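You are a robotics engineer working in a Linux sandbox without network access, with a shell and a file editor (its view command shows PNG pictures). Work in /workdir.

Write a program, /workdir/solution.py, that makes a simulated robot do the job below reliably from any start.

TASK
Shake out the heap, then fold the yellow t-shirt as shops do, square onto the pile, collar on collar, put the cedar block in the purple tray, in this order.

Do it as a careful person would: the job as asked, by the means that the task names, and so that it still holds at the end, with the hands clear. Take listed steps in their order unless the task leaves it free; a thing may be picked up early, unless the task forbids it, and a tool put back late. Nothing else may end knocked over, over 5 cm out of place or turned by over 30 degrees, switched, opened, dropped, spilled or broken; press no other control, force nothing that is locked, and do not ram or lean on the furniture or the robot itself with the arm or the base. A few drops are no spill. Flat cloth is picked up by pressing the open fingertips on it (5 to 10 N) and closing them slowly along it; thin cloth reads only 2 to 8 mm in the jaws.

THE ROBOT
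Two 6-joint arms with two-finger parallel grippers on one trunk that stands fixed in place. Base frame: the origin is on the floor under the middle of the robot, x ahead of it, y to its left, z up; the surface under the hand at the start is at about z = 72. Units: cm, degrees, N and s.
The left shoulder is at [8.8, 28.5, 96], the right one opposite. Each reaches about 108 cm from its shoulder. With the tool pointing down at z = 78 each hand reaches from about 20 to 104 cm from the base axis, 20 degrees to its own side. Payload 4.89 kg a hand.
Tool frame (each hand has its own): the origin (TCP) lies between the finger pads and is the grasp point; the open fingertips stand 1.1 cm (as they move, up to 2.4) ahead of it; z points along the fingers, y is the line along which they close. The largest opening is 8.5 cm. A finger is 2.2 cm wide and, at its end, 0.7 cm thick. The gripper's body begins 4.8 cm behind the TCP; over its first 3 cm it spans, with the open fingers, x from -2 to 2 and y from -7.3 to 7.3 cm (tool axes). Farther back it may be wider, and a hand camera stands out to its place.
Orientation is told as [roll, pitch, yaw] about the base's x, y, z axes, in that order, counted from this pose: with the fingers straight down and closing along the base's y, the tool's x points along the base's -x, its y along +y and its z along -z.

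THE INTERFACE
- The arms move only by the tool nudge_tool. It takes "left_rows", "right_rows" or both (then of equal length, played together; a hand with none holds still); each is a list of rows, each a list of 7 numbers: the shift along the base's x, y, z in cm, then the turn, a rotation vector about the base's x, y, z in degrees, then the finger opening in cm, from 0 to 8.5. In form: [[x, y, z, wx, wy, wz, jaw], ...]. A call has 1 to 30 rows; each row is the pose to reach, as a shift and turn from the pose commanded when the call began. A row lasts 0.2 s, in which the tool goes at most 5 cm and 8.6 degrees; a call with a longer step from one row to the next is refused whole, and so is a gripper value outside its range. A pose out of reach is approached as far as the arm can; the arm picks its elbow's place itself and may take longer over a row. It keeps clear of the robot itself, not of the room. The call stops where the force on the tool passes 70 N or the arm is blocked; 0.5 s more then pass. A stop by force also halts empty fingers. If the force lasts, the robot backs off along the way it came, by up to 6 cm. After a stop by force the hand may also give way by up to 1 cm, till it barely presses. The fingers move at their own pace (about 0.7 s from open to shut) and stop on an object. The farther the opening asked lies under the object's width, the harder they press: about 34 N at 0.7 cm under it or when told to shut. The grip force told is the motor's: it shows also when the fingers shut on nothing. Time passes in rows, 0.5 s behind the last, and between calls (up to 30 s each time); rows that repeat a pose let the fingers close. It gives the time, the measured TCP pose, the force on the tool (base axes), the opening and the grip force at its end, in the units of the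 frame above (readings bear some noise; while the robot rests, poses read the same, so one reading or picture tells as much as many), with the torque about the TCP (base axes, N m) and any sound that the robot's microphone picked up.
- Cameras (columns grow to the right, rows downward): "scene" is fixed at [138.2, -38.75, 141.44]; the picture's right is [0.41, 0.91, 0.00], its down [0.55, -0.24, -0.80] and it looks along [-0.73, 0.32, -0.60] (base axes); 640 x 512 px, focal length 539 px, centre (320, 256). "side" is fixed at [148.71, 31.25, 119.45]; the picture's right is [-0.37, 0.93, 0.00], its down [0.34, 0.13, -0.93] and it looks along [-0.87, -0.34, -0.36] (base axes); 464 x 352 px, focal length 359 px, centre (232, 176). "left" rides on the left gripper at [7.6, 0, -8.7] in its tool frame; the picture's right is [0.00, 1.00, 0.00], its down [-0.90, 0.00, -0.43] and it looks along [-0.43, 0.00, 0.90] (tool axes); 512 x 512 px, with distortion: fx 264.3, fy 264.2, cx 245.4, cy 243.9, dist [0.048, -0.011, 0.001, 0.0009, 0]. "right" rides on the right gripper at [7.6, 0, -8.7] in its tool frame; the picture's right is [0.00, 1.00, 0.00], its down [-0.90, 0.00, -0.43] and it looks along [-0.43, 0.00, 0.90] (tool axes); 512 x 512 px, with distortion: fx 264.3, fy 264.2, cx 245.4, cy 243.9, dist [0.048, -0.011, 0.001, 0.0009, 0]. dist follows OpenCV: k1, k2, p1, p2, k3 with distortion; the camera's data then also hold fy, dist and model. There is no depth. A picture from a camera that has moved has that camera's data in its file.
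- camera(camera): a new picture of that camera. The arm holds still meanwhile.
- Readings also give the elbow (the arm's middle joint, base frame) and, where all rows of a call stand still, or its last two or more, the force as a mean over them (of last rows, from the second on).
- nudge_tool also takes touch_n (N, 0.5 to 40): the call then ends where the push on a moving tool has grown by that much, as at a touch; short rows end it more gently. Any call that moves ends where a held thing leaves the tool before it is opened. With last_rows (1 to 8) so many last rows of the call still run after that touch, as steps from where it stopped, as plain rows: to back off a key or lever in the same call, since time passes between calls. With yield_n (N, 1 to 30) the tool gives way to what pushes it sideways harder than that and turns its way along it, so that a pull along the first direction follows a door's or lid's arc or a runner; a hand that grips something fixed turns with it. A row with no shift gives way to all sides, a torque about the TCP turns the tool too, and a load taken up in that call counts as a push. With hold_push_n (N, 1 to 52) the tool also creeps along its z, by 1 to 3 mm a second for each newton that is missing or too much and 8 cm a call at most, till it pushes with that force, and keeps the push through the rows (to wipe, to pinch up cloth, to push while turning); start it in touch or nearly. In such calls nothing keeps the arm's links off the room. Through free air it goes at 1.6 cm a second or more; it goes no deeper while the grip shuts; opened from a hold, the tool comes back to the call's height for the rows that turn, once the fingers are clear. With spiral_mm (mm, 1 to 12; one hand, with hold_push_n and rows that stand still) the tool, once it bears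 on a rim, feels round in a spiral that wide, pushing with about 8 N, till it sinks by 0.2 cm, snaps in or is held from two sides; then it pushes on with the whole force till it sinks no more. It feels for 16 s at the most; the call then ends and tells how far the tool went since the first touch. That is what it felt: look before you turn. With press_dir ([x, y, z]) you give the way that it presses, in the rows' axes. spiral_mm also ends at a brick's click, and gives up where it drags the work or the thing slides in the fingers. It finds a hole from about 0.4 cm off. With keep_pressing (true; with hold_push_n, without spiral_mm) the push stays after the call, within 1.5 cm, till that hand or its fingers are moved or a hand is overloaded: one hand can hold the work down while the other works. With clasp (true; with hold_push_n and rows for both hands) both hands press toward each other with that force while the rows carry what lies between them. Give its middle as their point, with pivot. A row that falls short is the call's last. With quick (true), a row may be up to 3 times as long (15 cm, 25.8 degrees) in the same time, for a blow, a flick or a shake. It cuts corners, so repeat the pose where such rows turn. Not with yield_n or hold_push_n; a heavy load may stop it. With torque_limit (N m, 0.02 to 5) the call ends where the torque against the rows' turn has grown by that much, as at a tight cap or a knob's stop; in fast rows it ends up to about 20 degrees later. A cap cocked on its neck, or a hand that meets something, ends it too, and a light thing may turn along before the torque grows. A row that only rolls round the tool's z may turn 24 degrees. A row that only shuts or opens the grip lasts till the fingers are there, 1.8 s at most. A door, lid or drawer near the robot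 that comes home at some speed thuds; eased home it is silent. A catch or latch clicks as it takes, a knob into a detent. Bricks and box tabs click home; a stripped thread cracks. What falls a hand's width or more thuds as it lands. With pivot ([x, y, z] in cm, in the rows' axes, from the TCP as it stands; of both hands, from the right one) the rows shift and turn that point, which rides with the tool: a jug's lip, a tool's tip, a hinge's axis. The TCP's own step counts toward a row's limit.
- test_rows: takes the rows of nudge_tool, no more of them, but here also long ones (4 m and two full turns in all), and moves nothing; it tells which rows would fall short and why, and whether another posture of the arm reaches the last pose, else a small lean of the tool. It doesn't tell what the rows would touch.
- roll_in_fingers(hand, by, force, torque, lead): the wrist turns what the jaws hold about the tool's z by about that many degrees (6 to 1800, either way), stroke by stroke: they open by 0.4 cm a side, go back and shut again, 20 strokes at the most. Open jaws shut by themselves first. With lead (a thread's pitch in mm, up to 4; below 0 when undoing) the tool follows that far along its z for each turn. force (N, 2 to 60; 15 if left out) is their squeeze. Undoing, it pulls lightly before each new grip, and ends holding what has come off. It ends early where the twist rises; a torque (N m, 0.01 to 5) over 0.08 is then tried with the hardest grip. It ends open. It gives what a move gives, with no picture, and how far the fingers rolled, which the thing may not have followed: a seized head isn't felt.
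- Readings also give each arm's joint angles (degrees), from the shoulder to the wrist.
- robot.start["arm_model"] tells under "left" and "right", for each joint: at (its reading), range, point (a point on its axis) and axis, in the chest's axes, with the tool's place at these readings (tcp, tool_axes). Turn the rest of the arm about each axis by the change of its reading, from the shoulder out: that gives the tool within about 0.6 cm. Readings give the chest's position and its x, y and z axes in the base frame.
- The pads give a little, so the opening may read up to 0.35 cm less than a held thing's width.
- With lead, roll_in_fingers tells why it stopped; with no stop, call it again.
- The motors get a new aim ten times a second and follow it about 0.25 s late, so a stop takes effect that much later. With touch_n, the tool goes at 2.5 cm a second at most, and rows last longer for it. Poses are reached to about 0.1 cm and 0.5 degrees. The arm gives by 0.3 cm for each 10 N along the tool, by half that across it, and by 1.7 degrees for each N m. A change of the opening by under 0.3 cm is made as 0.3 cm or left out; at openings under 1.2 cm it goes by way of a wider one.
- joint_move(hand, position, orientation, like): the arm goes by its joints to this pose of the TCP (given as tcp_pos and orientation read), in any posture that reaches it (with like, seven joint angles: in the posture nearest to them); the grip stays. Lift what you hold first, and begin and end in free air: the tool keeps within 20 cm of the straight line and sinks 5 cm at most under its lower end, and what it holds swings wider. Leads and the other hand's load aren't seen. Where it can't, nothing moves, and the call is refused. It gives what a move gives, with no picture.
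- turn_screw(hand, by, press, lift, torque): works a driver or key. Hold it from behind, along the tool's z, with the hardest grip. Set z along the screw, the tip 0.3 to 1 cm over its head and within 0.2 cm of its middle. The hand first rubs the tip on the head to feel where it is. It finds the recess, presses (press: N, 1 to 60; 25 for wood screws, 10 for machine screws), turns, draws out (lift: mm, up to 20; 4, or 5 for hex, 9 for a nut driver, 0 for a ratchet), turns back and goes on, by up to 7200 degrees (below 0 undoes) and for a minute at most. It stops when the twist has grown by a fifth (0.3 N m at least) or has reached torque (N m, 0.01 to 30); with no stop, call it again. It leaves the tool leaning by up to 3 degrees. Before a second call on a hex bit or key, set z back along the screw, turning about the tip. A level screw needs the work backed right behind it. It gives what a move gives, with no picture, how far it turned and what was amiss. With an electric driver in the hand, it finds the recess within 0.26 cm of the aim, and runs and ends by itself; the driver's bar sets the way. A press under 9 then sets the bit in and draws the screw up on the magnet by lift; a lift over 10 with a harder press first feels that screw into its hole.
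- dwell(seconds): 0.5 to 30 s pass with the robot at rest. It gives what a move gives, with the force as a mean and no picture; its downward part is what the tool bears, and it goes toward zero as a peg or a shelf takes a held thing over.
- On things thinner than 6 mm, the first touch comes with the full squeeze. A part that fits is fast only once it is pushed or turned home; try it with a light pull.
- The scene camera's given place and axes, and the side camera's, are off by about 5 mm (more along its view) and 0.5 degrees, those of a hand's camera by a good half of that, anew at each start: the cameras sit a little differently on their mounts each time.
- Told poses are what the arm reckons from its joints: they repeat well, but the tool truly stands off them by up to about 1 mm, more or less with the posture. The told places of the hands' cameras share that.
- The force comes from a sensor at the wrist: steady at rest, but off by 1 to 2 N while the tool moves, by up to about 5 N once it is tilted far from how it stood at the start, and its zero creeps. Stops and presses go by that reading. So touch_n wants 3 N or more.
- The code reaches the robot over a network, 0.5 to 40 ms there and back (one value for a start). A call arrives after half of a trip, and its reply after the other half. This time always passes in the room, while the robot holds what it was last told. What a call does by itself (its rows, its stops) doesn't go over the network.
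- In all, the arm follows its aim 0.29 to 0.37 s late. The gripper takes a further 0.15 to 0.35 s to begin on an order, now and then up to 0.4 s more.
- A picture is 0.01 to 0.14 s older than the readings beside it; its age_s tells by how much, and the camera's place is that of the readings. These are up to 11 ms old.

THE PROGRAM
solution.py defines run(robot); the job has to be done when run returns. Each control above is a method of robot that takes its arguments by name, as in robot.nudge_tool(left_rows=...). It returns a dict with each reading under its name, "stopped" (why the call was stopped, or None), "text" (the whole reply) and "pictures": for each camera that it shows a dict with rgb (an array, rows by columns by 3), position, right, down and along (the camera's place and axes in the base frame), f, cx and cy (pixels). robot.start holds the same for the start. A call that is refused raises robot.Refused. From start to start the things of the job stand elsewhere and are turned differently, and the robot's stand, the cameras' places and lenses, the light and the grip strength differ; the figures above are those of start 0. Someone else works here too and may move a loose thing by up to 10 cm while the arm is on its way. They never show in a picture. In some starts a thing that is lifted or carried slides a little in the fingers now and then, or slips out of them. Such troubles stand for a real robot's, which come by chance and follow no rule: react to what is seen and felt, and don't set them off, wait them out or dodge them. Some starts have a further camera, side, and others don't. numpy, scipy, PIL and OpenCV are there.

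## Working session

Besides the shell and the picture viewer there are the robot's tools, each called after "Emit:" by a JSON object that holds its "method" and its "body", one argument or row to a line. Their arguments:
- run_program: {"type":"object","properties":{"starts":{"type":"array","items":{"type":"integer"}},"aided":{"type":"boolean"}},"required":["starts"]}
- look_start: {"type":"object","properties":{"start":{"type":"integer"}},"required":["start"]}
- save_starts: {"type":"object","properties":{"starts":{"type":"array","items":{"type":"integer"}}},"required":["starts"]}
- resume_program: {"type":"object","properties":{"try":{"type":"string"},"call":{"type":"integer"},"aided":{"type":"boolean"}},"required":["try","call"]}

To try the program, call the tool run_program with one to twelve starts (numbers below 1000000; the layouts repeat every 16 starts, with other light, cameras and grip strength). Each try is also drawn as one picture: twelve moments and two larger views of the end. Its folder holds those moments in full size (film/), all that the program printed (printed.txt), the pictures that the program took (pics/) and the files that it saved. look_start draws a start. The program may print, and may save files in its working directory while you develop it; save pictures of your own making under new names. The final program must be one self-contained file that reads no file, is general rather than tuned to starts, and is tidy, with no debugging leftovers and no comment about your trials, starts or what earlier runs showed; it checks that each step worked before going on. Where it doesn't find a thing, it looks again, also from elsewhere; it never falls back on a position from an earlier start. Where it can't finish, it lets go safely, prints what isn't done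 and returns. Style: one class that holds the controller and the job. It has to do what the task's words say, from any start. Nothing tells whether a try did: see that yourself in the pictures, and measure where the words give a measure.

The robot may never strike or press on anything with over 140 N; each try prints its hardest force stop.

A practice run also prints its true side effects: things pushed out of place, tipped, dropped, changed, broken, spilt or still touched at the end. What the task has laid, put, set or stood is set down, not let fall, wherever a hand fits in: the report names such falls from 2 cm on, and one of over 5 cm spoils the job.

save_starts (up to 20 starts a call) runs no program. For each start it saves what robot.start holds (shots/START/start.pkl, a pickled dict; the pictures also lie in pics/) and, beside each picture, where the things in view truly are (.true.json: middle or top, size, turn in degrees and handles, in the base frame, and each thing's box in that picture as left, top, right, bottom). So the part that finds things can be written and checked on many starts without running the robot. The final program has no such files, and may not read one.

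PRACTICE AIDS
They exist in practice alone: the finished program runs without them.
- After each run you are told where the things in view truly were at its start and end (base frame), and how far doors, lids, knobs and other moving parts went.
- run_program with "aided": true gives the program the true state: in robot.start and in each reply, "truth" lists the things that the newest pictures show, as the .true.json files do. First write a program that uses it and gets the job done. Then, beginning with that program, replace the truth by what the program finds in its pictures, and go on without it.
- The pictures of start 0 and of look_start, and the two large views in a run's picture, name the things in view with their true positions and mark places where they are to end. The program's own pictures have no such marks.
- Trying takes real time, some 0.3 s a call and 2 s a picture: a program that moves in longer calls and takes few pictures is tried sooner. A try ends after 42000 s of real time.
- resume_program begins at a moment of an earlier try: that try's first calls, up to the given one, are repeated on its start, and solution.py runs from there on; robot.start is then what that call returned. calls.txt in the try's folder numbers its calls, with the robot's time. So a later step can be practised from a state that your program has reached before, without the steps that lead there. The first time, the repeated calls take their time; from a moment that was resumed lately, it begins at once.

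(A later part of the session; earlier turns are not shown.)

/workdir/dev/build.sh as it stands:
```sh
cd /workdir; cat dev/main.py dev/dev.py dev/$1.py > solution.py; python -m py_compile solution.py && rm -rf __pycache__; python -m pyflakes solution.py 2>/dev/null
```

```bash
cd /workdir && for d in runs/02[2-5]_* runs/019_*; do echo -n "$d "; grep -h " flat \| front \|SIDES\|SETB" $d/log.txt | cut -c13- | python3 -c "
import sys,re
o=[]
for l in sys.stdin:
    n=[float(x) for x in re.findall(r'-?\d+\.?\d*',l.split(']',1)[1])]
    if ' flat ' in l and 'SETB' not in l: o.append('%d:%.1f/%.1f/%.1f'%(n[2],*n[3:6]))
    elif 'front' in l: o.append('F' if sum(n)/len(n)>23 else 'b')
    elif 'SIDES' in l: o.append('|')
    else: o.append('SETBACK')
print(' '.join(o))"; done
```

```text
runs/023_start105 
runs/024_start153 175:11.8/12.8/32.3 74:1.4/1.9/42.8 F -75:1.1/0.8/43.4 b 1:1.6/0.8/43.3 b | F
runs/024_start169 175:12.0/13.1/31.7 78:1.1/1.6/42.7 F -72:0.9/1.2/43.4 b 5:1.0/0.8/43.0 b | SETBACK 93:3.4/7.9/42.7 91:1.4/5.3/42.1 90:3.0/5.0/41.3 93:10.5/11.1/34.1 171:1.7/1.7/41.9 b 76:1.2/3.3/42.2 SETBACK 91:0.9/2.7/43.0 89:0.8/2.6/42.9 89:1.0/2.4/42.9 F -78:1.1/3.2/43.0 -88:1.3/2.0/42.9 b 0:0.8/3.6/42.5 88:0.7/3.0/42.7 88:0.9/2.7/42.9 b 1:0.8/3.1/43.0 SETBACK 89:1.0/2.6/42.6 86:0.8/2.8/42.6 92:1.2/2.8/42.8 177:9.1/10.1/33.5 75:1.0/1.1/43.3 b 3:1.1/0.6/43.2 b | F
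runs/024_start205 -2:15.9/22.5/20.6 -179:5.0/5.5/38.1 79:1.5/2.1/43.4 b 178:1.2/2.3/43.3 b | F
runs/024_start206 -6:11.9/12.9/32.6 -92:1.1/1.3/43.2 b -179:0.8/0.8/43.0 b | F
runs/024_start210 176:10.9/11.7/33.5 77:1.8/1.1/43.4 F -74:1.6/2.6/43.3 b 1:1.7/0.9/43.6 b | SETBACK 96:3.1/7.4/43.4 90:1.5/4.7/43.0 90:1.8/4.5/43.2 -177:9.8/10.8/32.5 74:1.3/0.8/43.4 F -79:2.0/0.8/43.9 b SETBACK 3:1.9/0.8/44.0 b | F
runs/024_start212 -5:11.9/12.8/33.8 87:0.9/0.9/43.1 b -176:1.2/1.1/43.3 b | F
runs/024_start217 175:12.0/13.0/32.4 74:1.3/1.3/43.2 F -74:1.6/2.2/43.4 b 0:1.7/1.9/43.4 b | F
runs/024_start243 -1:16.0/16.4/32.9 -91:1.7/1.0/43.6 b 176:1.8/1.0/43.6 b | F
runs/024_start56 175:12.2/13.3/31.6 76:1.2/1.4/43.1 F 87:1.3/1.4/43.1 F -79:1.4/1.0/43.8 b -1:1.8/1.3/43.4 b | F
runs/024_start59 -2:11.5/12.3/32.9 -92:1.6/1.6/43.8 b -179:1.6/1.1/43.5 b | F
runs/024_start60 177:12.4/13.4/31.7 79:1.1/1.2/43.4 F -77:0.9/1.8/43.3 b 3:1.6/0.7/43.0 b | SETBACK 80:1.2/2.6/42.3 88:1.1/2.5/43.1 b 4:0.8/2.7/42.5 93:0.6/3.2/42.3 92:0.6/3.3/42.3 179:10.9/11.7/31.0 76:1.0/1.9/43.2 b SETBACK -1:1.0/1.7/43.3 b | F
runs/024_start83 -4:15.9/16.9/33.6 -92:1.6/1.3/43.4 b 177:1.3/0.6/43.5 b | SETBACK -83:3.5/8.1/42.5 -90:3.3/5.9/40.3 -90:3.4/5.1/40.6 -2:8.3/9.2/36.3 -90:1.1/0.8/43.0 b 180:1.0/1.1/43.1 b | F
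runs/025_start1604 -4:12.0/12.8/9.8 89:1.1/0.6/-0.2 b 179:1.7/0.7/-0.8 b | F SETBACK -97:2.5/6.2/1.6 -87:0.9/1.1/0.0 b -180:1.4/1.4/-0.5 b | F
runs/025_start304 174:11.9/12.8/9.9 91:1.2/1.6/-0.4 b 2:1.2/1.1/-0.3 b | F
runs/025_start305 -4:11.2/11.9/9.8 88:1.5/1.0/-0.6 b -179:1.4/0.6/-0.6 b | F
runs/025_start306 178:12.1/13.1/10.6 -90:1.3/0.7/-0.5 b 2:1.6/0.7/-0.6 b | SETBACK 154:10.3/11.3/2.9 SETBACK -86:10.6/11.6/12.4 -87:4.8/5.9/1.9 -91:7.8/8.7/3.0 -84:14.0/15.2/11.1 178:6.9/7.7/5.7 -87:4.0/6.3/3.0 177:10.1/10.9/11.1 SETBACK 91:1.1/1.5/0.5 F -77:0.8/3.0/-0.2 178:10.9/11.8/9.9 91:1.4/1.5/-0.9 F -74:0.9/3.1/-0.8 -178:12.6/13.7/13.3 89:1.5/1.3/-0.5 F -77:1.1/2.7/-0.6 b 2:0.8/1.1/-0.1 b | F
runs/025_start307 -4:15.8/16.7/9.4 -87:1.7/1.5/-0.7 b -179:0.8/0.8/-0.4 b | F
runs/025_start309 174:12.1/13.0/10.2 -88:1.5/1.2/-0.7 b 0:1.5/1.2/-0.6 b | F
runs/025_start310 176:11.7/12.6/10.7 -87:1.4/1.1/-0.7 b 0:1.2/1.1/-0.3 b | F
runs/025_start311 175:11.4/12.2/10.3 88:1.4/1.3/-0.3 b 2:1.8/1.7/-0.8 b | F
runs/025_start313 174:12.1/13.1/9.7 89:1.4/0.6/-0.4 b 0:1.6/0.6/-0.7 b | F
runs/025_start316 174:12.0/13.1/9.9 -89:1.8/0.8/-0.9 b 4:1.7/1.0/-1.2 b | F
runs/025_start317 2:14.5/15.8/13.9 90:1.3/1.2/-0.2 b -180:1.2/1.1/-0.4 b | F
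runs/025_start329 176:12.3/13.1/12.6 87:2.0/1.0/-1.1 b 4:1.5/0.9/-0.4 b | F
runs/019_start121 176:12.3/13.4/32.3 88:1.8/0.7/43.6 b 1:1.9/0.8/43.6 b | F
runs/019_start137 176:11.4/12.1/32.9 89:1.4/0.8/43.4 b -1:1.5/1.0/43.4 b | SETBACK 77:1.4/4.2/43.1 89:1.1/1.7/43.4 b -1:1.1/2.2/43.5 b | F
runs/019_start48 175:11.5/12.5/32.5 90:1.8/0.7/43.6 b 0:1.8/0.8/43.6 b | F
runs/019_start49 -2:11.4/12.5/32.7 88:1.2/1.5/43.4 b -179:1.5/1.0/43.5 b | F
runs/019_start55 175:11.5/12.2/32.9 92:1.4/0.9/43.4 b 0:1.7/0.9/43.5 b | F SETBACK
runs/019_start56 SETBACK SETBACK SETBACK SETBACK
runs/019_start58 -2:11.8/12.6/32.7 -90:1.4/1.4/43.4 b 180:1.6/1.4/43.5 b | F
runs/019_start60 SETBACK SETBACK SETBACK SETBACK
runs/019_start61 0:15.7/22.9/20.0 -111:3.5/4.0/41.0 -92:1.3/1.3/42.2 F SETBACK 82:9.4/7.9/36.5 103:6.0/6.5/39.7 102:5.2/5.4/40.5 -8:9.0/10.0/35.4 -91:0.9/1.4/43.0 F SETBACK 82:7.7/8.4/35.2 174:6.8/6.7/38.2 13:0.6/0.8/42.8 b 91:1.2/1.1/43.0 b 178:0.9/1.0/43.0 b | F
runs/019_start62 -1:10.4/11.3/32.5 -87:1.3/1.0/43.0 b -2:8.4/9.3/34.6 -92:1.1/1.5/43.0 F 91:1.1/1.5/43.5 b 177:0.8/0.3/43.0 b | F
runs/019_start63 -4:12.3/13.4/30.6 -87:1.2/1.0/43.0 b 178:1.0/0.8/42.9 b | F
runs/019_start67 -5:15.3/16.3/33.5 -92:1.7/0.6/43.4 b -176:1.0/1.8/43.1 b | F
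```

```bash
cd /workdir && sh dev/build.sh r5 && awk 'length>120 && !/# dev/' dev/main.py; rm -rf runs/024_*/pics; df -h /workdir | tail -1
```

```text
/dev/vda        252G  2.5G   79G   3% /
```

Emit:
{"method": "run_program", "body": {
  "starts": [1601,1603,1605,1609,1612,1614,320,322,324,328,331,335]
}}

```text
start 1601: the program ran to its end; ended at 1147 s after 523 calls; force stops 0; side effects: none; picture: runs/026_start1601/film.png
truly, at the start (base frame, cm): yellow t-shirt middle [75.8, -32.1, 75.2], its own corners (two of the hem, then the upper outer ends) [[75.9, -40.0, 72.1], [75.4, -32.7, 72.1], [85.8, -27.5, 72.1], [67.9, -37.3, 72.1]], the middle of its top edge [78.4, -23.8, 72.5], 21% lying open; cedar block middle [48.8, -17.4, 73.1], turned -55.0 degrees; purple tray top [46.0, 50.2, 72.6], turned -89.0 degrees
truly, at the end (base frame, cm): yellow t-shirt middle [62.5, 50.5, 78.3], its own corners (two of the hem, then the upper outer ends) [[70.0, 56.1, 77.6], [70.2, 46.0, 77.1], [67.3, 44.6, 79.6], [67.4, 54.8, 78.7]], the middle of its top edge [74.8, 50.8, 76.7], 29% lying open; cedar block middle [46.1, 50.3, 73.7], turned -90.0 degrees; purple tray top [46.0, 50.2, 72.6], turned -89.0 degrees; folded red t-shirt middle [63.1, 50.9, 75.7], turned -88.0 degrees; order board middle [58.8, 50.4, 73.5], turned -89.0 degrees; folded blue t-shirt middle [62.6, 50.3, 73.6], turned -91.0 degrees
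Setback: injected at square_up
Setback: the shirt would not lie flat
Setback: the shirt would not lie flat

start 1603: the program ran to its end; ended at 456 s after 225 calls; force stops 0; side effects: none; picture: runs/026_start1603/film.png
truly, at the start (base frame, cm): yellow t-shirt middle [64.2, -18.2, 75.2], its own corners (two of the hem, then the upper outer ends) [[62.5, -25.9, 72.1], [63.7, -18.7, 72.1], [75.0, -16.1, 72.1], [55.3, -21.4, 72.1]], the middle of its top edge [68.7, -10.7, 72.5], 21% lying open; cedar block middle [37.6, -9.8, 73.1], turned -61.0 degrees; purple tray top [37.6, 60.1, 72.6], turned -90.0 degrees; folded red t-shirt middle [54.7, 60.6, 75.7], turned -89.0 degrees; folded blue t-shirt middle [54.1, 60.0, 73.6], turned -91.0 degrees; order board middle [50.4, 60.1, 73.5], turned -90.0 degrees
truly, at the end (base frame, cm): yellow t-shirt middle [52.9, 59.5, 78.2], its own corners (two of the hem, then the upper outer ends) [[58.6, 62.7, 78.4], [60.5, 51.8, 78.4], [58.9, 52.6, 79.2], [55.4, 68.2, 78.2]], the middle of its top edge [64.2, 60.0, 76.9], 28% lying open; cedar block middle [37.7, 60.1, 73.7], turned -90.0 degrees; purple tray top [37.6, 60.1, 72.6], turned -90.0 degrees; folded red t-shirt middle [54.6, 60.6, 75.7], turned -89.0 degrees; order board middle [50.4, 60.1, 73.5], turned -90.0 degrees; folded blue t-shirt middle [54.1, 60.0, 73.6], turned -91.0 degrees
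Setback: injected at square_up

start 1605: the program ran to its end; ended at 560 s after 270 calls; force stops 0; side effects: none; picture: runs/026_start1605/film.png
truly, at the start (base frame, cm): yellow t-shirt middle [68.9, 38.9, 75.2], its own corners (two of the hem, then the upper outer ends) [[67.5, 46.7, 72.1], [69.1, 39.6, 72.1], [59.6, 32.9, 72.1], [75.9, 45.2, 72.1]], the middle of its top edge [67.5, 30.3, 72.5], 21% lying open; cedar block middle [88.9, 32.3, 73.1], turned 97.0 degrees; purple tray top [94.3, -35.0, 72.6], turned 90.0 degrees; folded red t-shirt middle [77.2, -35.5, 75.7], turned 91.0 degrees; yellow cleaning cloth middle [27.7, 72.7, 88.1], its own corners [[38.1, 80.7, 88.2], [18.4, 81.3, 88.1], [17.7, 65.4, 88.1], [37.3, 64.8, 88.1]], 100% lying open; folded blue t-shirt middle [77.7, -34.9, 73.6], turned 89.0 degrees
truly, at the end (base frame, cm): yellow t-shirt middle [78.5, -35.4, 78.5], its own corners (two of the hem, then the upper outer ends) [[71.3, -39.8, 77.9], [71.2, -31.6, 77.9], [76.6, -33.1, 78.3], [72.8, -40.4, 78.6]], the middle of its top edge [68.9, -34.0, 77.2], 24% lying open; cedar block middle [94.3, -35.4, 73.7], turned 90.0 degrees; purple tray top [94.3, -35.0, 72.6], turned 90.0 degrees; yellow cleaning cloth middle [27.7, 72.7, 88.1], its own corners [[38.1, 80.7, 88.2], [18.4, 81.3, 88.1], [17.7, 65.4, 88.1], [37.3, 64.8, 88.1]], 100% lying open
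Setback: injected at square_up

start 1609: the program ran to its end; ended at 1235 s after 613 calls; force stops 0; side effects: none; picture: runs/026_start1609/film.png
truly, at the start (base frame, cm): yellow t-shirt middle [71.4, 32.4, 75.2], its own corners (two of the hem, then the upper outer ends) [[72.7, 40.3, 72.1], [71.9, 33.0, 72.1], [60.8, 29.6, 72.1], [80.1, 36.2, 72.1]], the middle of its top edge [67.5, 24.7, 72.5], 21% lying open; cedar block middle [95.6, 30.4, 73.1], turned 71.0 degrees; purple tray top [98.0, -40.4, 72.6], turned 89.0 degrees; yellow cleaning cloth middle [32.7, 67.7, 88.1], its own corners [[43.1, 75.7, 88.2], [23.4, 76.3, 88.1], [22.7, 60.4, 88.1], [42.3, 59.8, 88.1]], 100% lying open
truly, at the end (base frame, cm): yellow t-shirt middle [80.6, -39.4, 78.3], its own corners (two of the hem, then the upper outer ends) [[74.0, -45.9, 77.5], [74.0, -36.5, 77.1], [72.7, -39.7, 78.4], [75.5, -45.3, 78.4]], the middle of its top edge [68.6, -38.1, 74.9], 29% lying open; cedar block middle [98.2, -40.9, 73.7], turned 90.0 degrees; purple tray top [98.0, -40.4, 72.6], turned 89.0 degrees; yellow cleaning cloth middle [32.7, 67.7, 88.1], its own corners [[43.1, 75.7, 88.2], [23.4, 76.3, 88.1], [22.7, 60.4, 88.1], [42.3, 59.8, 88.1]], 100% lying open
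Setback: the shirt on the pile is not neat
Setback: the shirt on the pile is not neat
Setback: the collar does not show in the middle

start 1612: the program ran to its end; ended at 713 s after 338 calls; force stops 0; side effects: none; picture: runs/026_start1612/film.png
truly, at the start (base frame, cm): yellow t-shirt middle [69.9, 32.2, 75.2], its own corners (two of the hem, then the upper outer ends) [[70.5, 40.1, 72.1], [70.3, 32.8, 72.1], [59.4, 28.7, 72.1], [78.3, 36.5, 72.1]], the middle of its top edge [66.4, 24.2, 72.5], 21% lying open; cedar block middle [89.8, 30.6, 73.1], turned 111.0 degrees; purple tray top [94.3, -40.0, 72.6], turned 90.0 degrees
truly, at the end (base frame, cm): yellow t-shirt middle [78.6, -40.4, 78.2], its own corners (two of the hem, then the upper outer ends) [[71.5, -45.4, 77.7], [72.5, -35.7, 77.6], [75.3, -37.0, 78.3], [72.7, -46.2, 78.4]], the middle of its top edge [66.9, -41.1, 77.1], 27% lying open; cedar block middle [93.8, -40.2, 73.7], turned 90.0 degrees; purple tray top [94.3, -40.0, 72.6], turned 90.0 degrees; yellow cleaning cloth middle [27.7, 67.7, 88.1], its own corners [[38.1, 75.7, 88.2], [18.4, 76.3, 88.1], [17.7, 60.4, 88.1], [37.3, 59.8, 88.1]], 100% lying open
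Setback: injected at square_up

start 1614: the program ran to its end; ended at 851 s after 396 calls; force stops 0; side effects: none; picture: runs/026_start1614/film.png
truly, at the start (base frame, cm): yellow t-shirt middle [92.4, -41.1, 75.2], its own corners (two of the hem, then the upper outer ends) [[93.0, -49.0, 72.1], [92.0, -41.8, 72.1], [102.1, -35.9, 72.1], [84.8, -46.8, 72.1]], the middle of its top edge [94.4, -32.7, 72.5], 21% lying open; cedar block middle [63.2, -34.1, 73.1], turned -94.0 degrees; purple tray top [60.7, 35.0, 72.6], turned -90.0 degrees; order board middle [73.5, 35.0, 73.5], turned -90.0 degrees; folded red t-shirt middle [77.8, 35.5, 75.7], turned -89.0 degrees; folded blue t-shirt middle [77.3, 34.9, 73.6], turned -91.0 degrees
truly, at the end (base frame, cm): yellow t-shirt middle [76.6, 35.9, 78.2], its own corners (two of the hem, then the upper outer ends) [[84.6, 40.9, 77.5], [83.5, 31.2, 78.5], [78.7, 37.0, 78.5], [79.2, 42.9, 78.8]], the middle of its top edge [88.6, 36.7, 76.9], 29% lying open; cedar block middle [60.8, 34.8, 73.7], turned -90.0 degrees; purple tray top [60.7, 35.0, 72.6], turned -90.0 degrees; order board middle [73.5, 35.0, 73.5], turned -90.0 degrees
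Setback: injected at square_up
Setback: the shirt would not lie flat

start 320: the program ran to its end; ended at 301 s after 166 calls; force stops 0; side effects: none; picture: runs/026_start320/film.png
truly, at the start (base frame, cm): yellow t-shirt middle [60.6, 37.8, 75.2], its own corners (two of the hem, then the upper outer ends) [[57.6, 45.2, 72.1], [60.7, 38.6, 72.1], [52.8, 30.0, 72.1], [66.1, 45.5, 72.1]], the middle of its top edge [61.1, 29.1, 72.5], 20% lying open; cedar block middle [82.2, 29.1, 73.1], turned 70.0 degrees; purple tray top [84.3, -40.0, 72.6], turned 90.0 degrees; folded red t-shirt middle [67.2, -40.5, 75.7], turned 91.0 degrees; folded blue t-shirt middle [67.7, -39.9, 73.6], turned 89.0 degrees
truly, at the end (base frame, cm): yellow t-shirt middle [68.2, -40.3, 78.2], its own corners (two of the hem, then the upper outer ends) [[59.9, -44.6, 77.7], [60.3, -35.9, 77.5], [63.8, -35.3, 77.9], [64.9, -44.3, 79.1]], the middle of its top edge [58.4, -39.9, 77.2], 26% lying open; cedar block middle [84.5, -40.1, 73.7], turned 90.0 degrees; purple tray top [84.3, -40.0, 72.6], turned 90.0 degrees; folded red t-shirt middle [67.2, -40.5, 75.7], turned 91.0 degrees; yellow cleaning cloth middle [17.7, 67.7, 88.1], its own corners [[28.1, 75.7, 88.2], [8.4, 76.3, 88.1], [7.7, 60.4, 88.1], [27.3, 59.8, 88.1]], 100% lying open; folded blue t-shirt middle [67.7, -39.9, 73.6], turned 89.0 degrees; order board middle [71.5, -40.0, 73.5], turned 90.0 degrees
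Setback: an arm was held up: stopped in row 10 (right hand): the held thing left the tool; the commanded pose is now the measured one
Setback: an arm was held up: stopped in row 9 (right hand): the held thing left the tool; the commanded pose is now the measured one

start 322: the program ran to its end; ended at 273 s after 139 calls; force stops 0; side effects: none; picture: runs/026_start322/film.png
truly, at the start (base frame, cm): yellow t-shirt middle [68.1, 33.0, 75.2], its own corners (two of the hem, then the upper outer ends) [[68.7, 40.9, 72.1], [68.5, 33.6, 72.1], [57.6, 29.5, 72.1], [76.5, 37.3, 72.1]], the middle of its top edge [64.6, 25.0, 72.5], 21% lying open; cedar block middle [92.2, 31.0, 73.1], turned 110.0 degrees; purple tray top [94.3, -40.0, 72.6], turned 90.0 degrees
truly, at the end (base frame, cm): yellow t-shirt middle [77.9, -40.1, 78.2], its own corners (two of the hem, then the upper outer ends) [[70.1, -45.2, 77.3], [70.5, -36.7, 77.9], [74.3, -36.6, 78.1], [74.5, -43.1, 79.3]], the middle of its top edge [66.0, -40.1, 77.0], 27% lying open; cedar block middle [94.4, -39.7, 73.7], turned -90.0 degrees; purple tray top [94.3, -40.0, 72.6], turned 90.0 degrees; yellow cleaning cloth middle [27.7, 67.7, 88.1], its own corners [[38.1, 75.7, 88.2], [18.4, 76.3, 88.1], [17.7, 60.4, 88.1], [37.3, 59.8, 88.1]], 100% lying open

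start 324: the program ran to its end; ended at 242 s after 127 calls; force stops 0; side effects: none; picture: runs/026_start324/film.png
truly, at the start (base frame, cm): yellow t-shirt middle [71.4, -30.2, 75.2], its own corners (two of the hem, then the upper outer ends) [[70.9, -38.1, 72.1], [71.0, -30.8, 72.1], [81.8, -26.5, 72.1], [63.1, -34.7, 72.1]], the middle of its top edge [74.7, -22.1, 72.5], 21% lying open; cedar block middle [45.3, -25.9, 73.1], turned -71.0 degrees; purple tray top [40.8, 45.6, 72.6], turned -90.0 degrees; folded red t-shirt middle [57.9, 46.2, 75.7], turned -89.0 degrees
truly, at the end (base frame, cm): yellow t-shirt middle [57.6, 46.0, 78.1], its own corners (two of the hem, then the upper outer ends) [[65.6, 52.2, 77.8], [64.2, 41.7, 78.0], [60.4, 43.9, 78.1], [62.3, 50.3, 79.4]], the middle of its top edge [69.4, 45.3, 76.7], 29% lying open; cedar block middle [40.8, 45.5, 73.7], turned -90.0 degrees; purple tray top [40.7, 45.6, 72.6], turned -90.0 degrees; folded red t-shirt middle [57.8, 46.2, 75.7], turned -89.0 degrees; order board middle [53.5, 45.7, 73.5], turned -90.0 degrees; folded blue t-shirt middle [57.3, 45.6, 73.6], turned -91.0 degrees

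start 328: the program ran to its end; ended at 262 s after 131 calls; force stops 0; side effects: none; picture: runs/026_start328/film.png
truly, at the start (base frame, cm): yellow t-shirt middle [72.2, 37.8, 75.2], its own corners (two of the hem, then the upper outer ends) [[72.1, 45.7, 72.1], [72.6, 38.4, 72.1], [62.1, 33.3, 72.1], [80.2, 42.9, 72.1]], the middle of its top edge [69.5, 29.5, 72.5], 21% lying open; cedar block middle [91.9, 36.6, 73.1], turned 90.0 degrees; purple tray top [94.3, -35.0, 72.6], turned 90.0 degrees; yellow cleaning cloth middle [27.7, 72.7, 88.1], its own corners [[38.1, 80.7, 88.2], [18.4, 81.3, 88.1], [17.7, 65.4, 88.1], [37.3, 64.8, 88.1]], 100% lying open
truly, at the end (base frame, cm): yellow t-shirt middle [78.3, -35.2, 78.3], its own corners (two of the hem, then the upper outer ends) [[70.6, -38.6, 77.2], [71.9, -29.6, 78.0], [75.6, -31.3, 77.9], [72.9, -38.7, 77.8]], the middle of its top edge [66.5, -34.4, 77.0], 26% lying open; cedar block middle [94.9, -35.0, 73.7], turned 90.0 degrees; purple tray top [94.3, -35.0, 72.6], turned 90.0 degrees; yellow cleaning cloth middle [27.7, 72.7, 88.1], its own corners [[38.1, 80.7, 88.2], [18.4, 81.3, 88.1], [17.7, 65.4, 88.1], [37.3, 64.8, 88.1]], 100% lying open

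start 331: the program ran to its end; ended at 251 s after 128 calls; force stops 0; side effects: none; picture: runs/026_start331/film.png
truly, at the start (base frame, cm): yellow t-shirt middle [89.3, -43.7, 75.2], its own corners (two of the hem, then the upper outer ends) [[88.3, -51.5, 72.1], [88.9, -44.3, 72.1], [99.9, -40.6, 72.1], [80.8, -47.6, 72.1]], the middle of its top edge [93.1, -35.8, 72.5], 21% lying open; cedar block middle [61.0, -32.3, 73.1], turned -100.0 degrees; purple tray top [60.9, 35.3, 72.6], turned -91.0 degrees; folded red t-shirt middle [78.0, 35.6, 75.7], turned -89.0 degrees; order board middle [73.7, 35.1, 73.5], turned -91.0 degrees; folded blue t-shirt middle [77.4, 35.0, 73.6], turned -92.0 degrees
truly, at the end (base frame, cm): yellow t-shirt middle [77.1, 35.7, 78.1], its own corners (two of the hem, then the upper outer ends) [[84.2, 42.6, 77.2], [84.1, 31.4, 77.7], [81.9, 29.6, 78.8], [81.0, 37.1, 78.3]], the middle of its top edge [89.7, 35.1, 76.7], 30% lying open; cedar block middle [61.1, 35.4, 73.7], turned -90.0 degrees; purple tray top [60.9, 35.3, 72.6], turned -91.0 degrees; order board middle [73.7, 35.1, 73.5], turned -91.0 degrees

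start 335: the program ran to its end; ended at 249 s after 130 calls; force stops 0; side effects: none; picture: runs/026_start335/film.png
truly, at the start (base frame, cm): yellow t-shirt middle [89.4, -45.4, 75.2], its own corners (two of the hem, then the upper outer ends) [[88.7, -53.3, 72.1], [89.0, -46.0, 72.1], [99.9, -41.9, 72.1], [81.0, -49.7, 72.1]], the middle of its top edge [92.9, -37.4, 72.5], 20% lying open; cedar block middle [61.0, -34.5, 73.1], turned -105.0 degrees; purple tray top [61.0, 35.3, 72.6], turned -89.0 degrees; folded red t-shirt middle [78.1, 36.0, 75.7], turned -88.0 degrees; order board middle [73.8, 35.4, 73.5], turned -89.0 degrees; folded blue t-shirt middle [77.5, 35.3, 73.6], turned -91.0 degrees
truly, at the end (base frame, cm): yellow t-shirt middle [76.9, 35.6, 78.2], its own corners (two of the hem, then the upper outer ends) [[84.0, 41.5, 78.1], [83.6, 30.7, 77.7], [80.7, 28.1, 78.3], [81.7, 39.2, 79.0]], the middle of its top edge [89.0, 35.0, 76.9], 29% lying open; cedar block middle [61.2, 35.6, 73.7], turned -90.0 degrees; purple tray top [61.0, 35.3, 72.6], turned -89.0 degrees; order board middle [73.7, 35.4, 73.5], turned -89.0 degrees
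```

```bash
cd /workdir; cat > dev/seq.sh <<'EOF'
for d in runs/$1_*; do echo -n "$d "; grep -h " flat \| front \|SIDES\|SETB\|hems" $d/log.txt | python3 -c "
import sys,re
o=[]
for l in sys.stdin:
    if ' hems ' in l: o.append('.'); continue
    n=[float(x) for x in re.findall(r'-?\d+\.?\d*',l.split(']',1)[1])]
    if ' flat ' in l and 'SETB' not in l: o[-1]='%d:%.1f/%.1f/%.1f'%(n[2],*n[3:6])
    elif 'front' in l: o.append('F' if sum(n)/len(n)>23 else 'b')
    elif 'SIDES' in l: o.append('|')
    else: o.append('SETBACK')
print(' '.join(o))"; done
EOF
sh dev/seq.sh 026; for d in runs/026_*; do echo "$d "; grep -h "package\|on pile" $d/log.txt | cut -c13- | sed 's/package \[[^]]*\]/P/' ; done; python dev/fin.py 026 300 6 "on pile:-1:0,on pile:-1:1"
```

```text
runs/026_start1601 . -4:11.0/11.8/10.0 86:1.8/1.0/-0.7 b -180:1.9/1.1/-1.1 b | F SETBACK . -79:8.3/9.9/-0.7 . . . . . 7:8.6/9.4/7.5 88:1.2/1.4/-0.3 F 89:1.0/1.9/-0.4 F 89:0.9/1.3/-0.1 F 85:1.0/1.3/-0.1 F 85:1.1/1.5/0.1 F SETBACK 89:1.0/1.4/-0.2 F 89:1.0/1.5/-0.4 F 83:1.1/1.5/-0.1 F 87:1.0/1.5/-0.1 F -87:1.0/5.3/-0.5 . -10:1.8/4.3/-0.8 . -176:7.0/7.8/5.7 -86:3.8/3.8/4.3 -79:5.2/6.3/3.9 -5:2.4/2.6/1.1 b 88:1.4/0.6/-0.3 b SETBACK -176:1.3/0.6/-0.6 b | F
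runs/026_start1603 . -5:15.5/16.8/9.3 -88:1.6/0.8/-0.8 b -178:1.1/1.2/-0.4 b | F SETBACK . . -107:4.9/5.2/4.0 -90:1.2/1.6/-0.5 b 180:1.3/1.6/-0.1 b | F
runs/026_start1605 . 173:11.5/12.3/10.1 93:1.8/1.2/-1.0 b 1:2.0/0.4/-0.8 b | F SETBACK . 101:11.0/13.6/0.1 -1:8.8/9.6/9.0 -109:6.9/7.7/3.1 -178:5.0/5.2/2.8 -93:1.2/0.9/-0.8 b -1:1.3/0.8/-0.7 b | F
runs/026_start1609 . 175:12.4/13.5/11.7 93:1.9/1.5/-1.2 b 3:1.5/1.0/-0.2 b | SETBACK . . . -174:7.8/8.7/8.4 97:4.2/4.5/3.8 100:5.3/5.9/3.9 -177:1.4/1.6/1.6 F 92:1.6/2.2/-0.8 b 5:1.2/1.5/0.1 b | SETBACK . . . -165:3.9/6.0/4.0 102:5.4/6.5/3.8 180:1.2/1.4/1.4 F 76:1.6/1.5/-1.1 b 2:1.1/0.5/0.1 b | b SETBACK . . 74:1.2/2.8/0.1 b 3:0.8/2.0/-0.2 b | F
runs/026_start1612 . 174:12.5/13.5/10.5 -86:1.3/0.7/-0.7 b -1:1.4/0.7/-0.8 b | F SETBACK . . . -158:5.2/6.7/2.7 . . -100:8.1/9.6/-0.0 0:8.3/9.2/7.5 -79:8.8/9.7/7.2 174:4.9/5.7/4.7 -90:1.7/1.9/0.3 b 0:1.3/1.3/0.1 b | F
runs/026_start1614 . -4:12.3/13.4/10.9 -88:1.0/1.2/-0.1 b 178:1.1/1.3/-0.2 b | F SETBACK . . . 17:6.9/8.9/3.4 . -83:8.6/8.4/3.9 . 180:8.8/9.5/8.6 . 4:1.3/2.2/1.2 F 90:1.6/2.6/-0.3 b 173:3.0/4.3/0.7 2:9.8/10.5/9.2 SETBACK -88:1.0/1.1/-0.1 F 76:0.9/2.5/-0.3 b 178:1.0/1.8/0.6 b | F
runs/026_start320 . 174:12.1/13.2/10.2 91:1.2/1.7/-0.7 b 0:1.1/1.4/-0.0 b | F SETBACK SETBACK
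runs/026_start322 . 175:12.4/13.6/11.0 -88:1.0/0.8/-0.3 b -1:1.2/1.3/-0.4 b | F
runs/026_start324 . -4:11.5/12.3/11.3 89:0.9/1.0/-0.0 b -177:1.1/1.1/-0.3 b | b
runs/026_start328 . 175:12.0/13.1/10.8 87:1.2/1.9/-0.3 b 0:1.1/1.3/-0.2 b | F
runs/026_start331 . 0:11.1/12.0/10.6 -89:1.8/0.9/-0.9 b -179:1.3/0.8/-0.6 b | F
runs/026_start335 . -4:12.5/13.6/10.5 -90:1.2/0.9/-0.4 b -176:1.8/1.3/-0.8 b | F
runs/026_start1601 
] P [22.9, 18.5] 0.08
] on pile [0.2, -0.1] -0.97 [22.7, 19.5] 0.08 [[0.1, -0.0], [-0.2, 0.2]] 0.92
8] P [23.1, 18.6] 0.06
5] on pile [0.3, -0.3] -0.26 [22.9, 19.1] 0.07 [[0.4, -0.3], [-0.2, 0.3]] 0.57
runs/026_start1603 
] P [22.3, 18.3] 0.06
] on pile [-0.5, -1.0] -0.49 [23.2, 18.9] 0.1 [[-0.5, -1.1], [0.8, 0.9]] 0.6
] P [22.0, 18.5] 0.05
] on pile [-0.9, -1.3] -2.9 [22.3, 19.8] 0.08 [[-1.0, -1.1], [0.7, 1.8]] 1.0
runs/026_start1605 
] P [21.8, 18.6] 0.06
] on pile [0.2, 0.3] -2.25 [23.3, 18.8] 0.11 [[-0.2, -0.0], [0.1, -0.2]] 0.79
] P [21.8, 18.3] 0.06
] on pile [-0.8, 0.0] -0.01 [21.5, 18.1] 0.09 [[-1.6, -0.5], [-0.1, -0.6]] 0.91
runs/026_start1609 
] P [21.8, 18.4] 0.06
] on pile [2.2, 0.2] -4.32 [22.9, 19.1] 0.11 [[1.8, 0.1], [-2.4, 0.0]] 0.82
] on pile [0.8, 0.1] -0.05 [23.3, 19.3] 0.12 [[1.0, 0.3], [-0.6, 0.0]] 1.62
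] P [22.5, 18.7] 0.06
] on pile [2.8, 0.2] 1.25 [22.4, 19.7] 0.11 [[2.5, 0.6], [-3.1, -0.0]] 1.42
] on pile [1.9, 0.4] 1.83 [24.0, 19.7] 0.11 [[2.5, 0.9], [-1.4, -0.1]] 1.73
] on pile [1.0, 0.5] 3.19 [24.2, 19.7] 0.12 [[2.1, 0.9], [-0.4, -0.1]] 1.87
] P [22.0, 18.1] 0.05
] on pile [1.8, 0.5] -2.4 [23.0, 19.5] 0.1 [[1.5, 0.6], [-1.8, -0.0]] 1.33
1] P [22.4, 19.3] 0.07
2] on pile [2.4, -0.3] -8.19 [22.9, 19.8] 0.12 [[2.8, -0.1], [-2.6, 1.3]] 1.05
5] on pile [1.5, -0.5] -2.27 [24.3, 19.7] 0.12 [[2.2, -0.3], [-0.8, 1.1]] 1.43
runs/026_start1612 
] P [22.1, 18.5] 0.07
] on pile [0.2, -0.4] -1.76 [22.8, 18.5] 0.08 [[-0.0, -0.9], [-0.1, 0.3]] 0.67
] P [22.4, 18.0] 0.09
] on pile [-0.1, 0.2] -2.31 [23.0, 18.1] 0.06 [[-0.2, -0.3], [0.3, -0.4]] 0.4
runs/026_start1614 
] P [21.5, 17.5] 0.05
] on pile [-0.3, -0.1] -0.42 [21.9, 18.2] 0.11 [[-0.6, -0.6], [0.1, -0.2]] 0.84
] P [22.0, 18.8] 0.08
] on pile [0.1, 0.3] -0.68 [22.4, 19.1] 0.1 [[0.0, 0.4], [-0.1, -0.1]] 0.92
runs/026_start320 
] P [22.0, 18.8] 0.09
] on pile [-0.4, -0.2] -5.16 [21.6, 18.8] 0.08 [[-1.6, -0.4], [0.0, 0.5]] 0.62
runs/026_start322 
] P [21.8, 17.7] 0.06
] on pile [0.6, -0.0] -0.47 [23.0, 19.1] 0.12 [[0.6, -0.1], [-0.5, 0.2]] 1.21
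runs/026_start324 
] P [22.4, 18.4] 0.09
] on pile [0.2, 0.0] 2.51 [21.8, 19.3] 0.1 [[-0.3, 0.5], [-0.7, -0.0]] 0.78
runs/026_start328 
] P [21.7, 18.3] 0.07
] on pile [0.2, -0.4] -2.3 [23.1, 18.0] 0.1 [[0.1, -0.8], [0.1, -0.0]] 0.54
runs/026_start331 
] P [22.7, 18.9] 0.08
] on pile [0.0, 0.7] -0.12 [22.6, 19.6] 0.08 [[-0.1, 1.0], [-0.1, -0.4]] 1.18
runs/026_start335 
] P [22.5, 19.1] 0.07
] on pile [-0.1, 0.1] -3.41 [22.3, 19.5] 0.08 [[-0.2, 0.3], [0.2, 0.4]] 1.09
```

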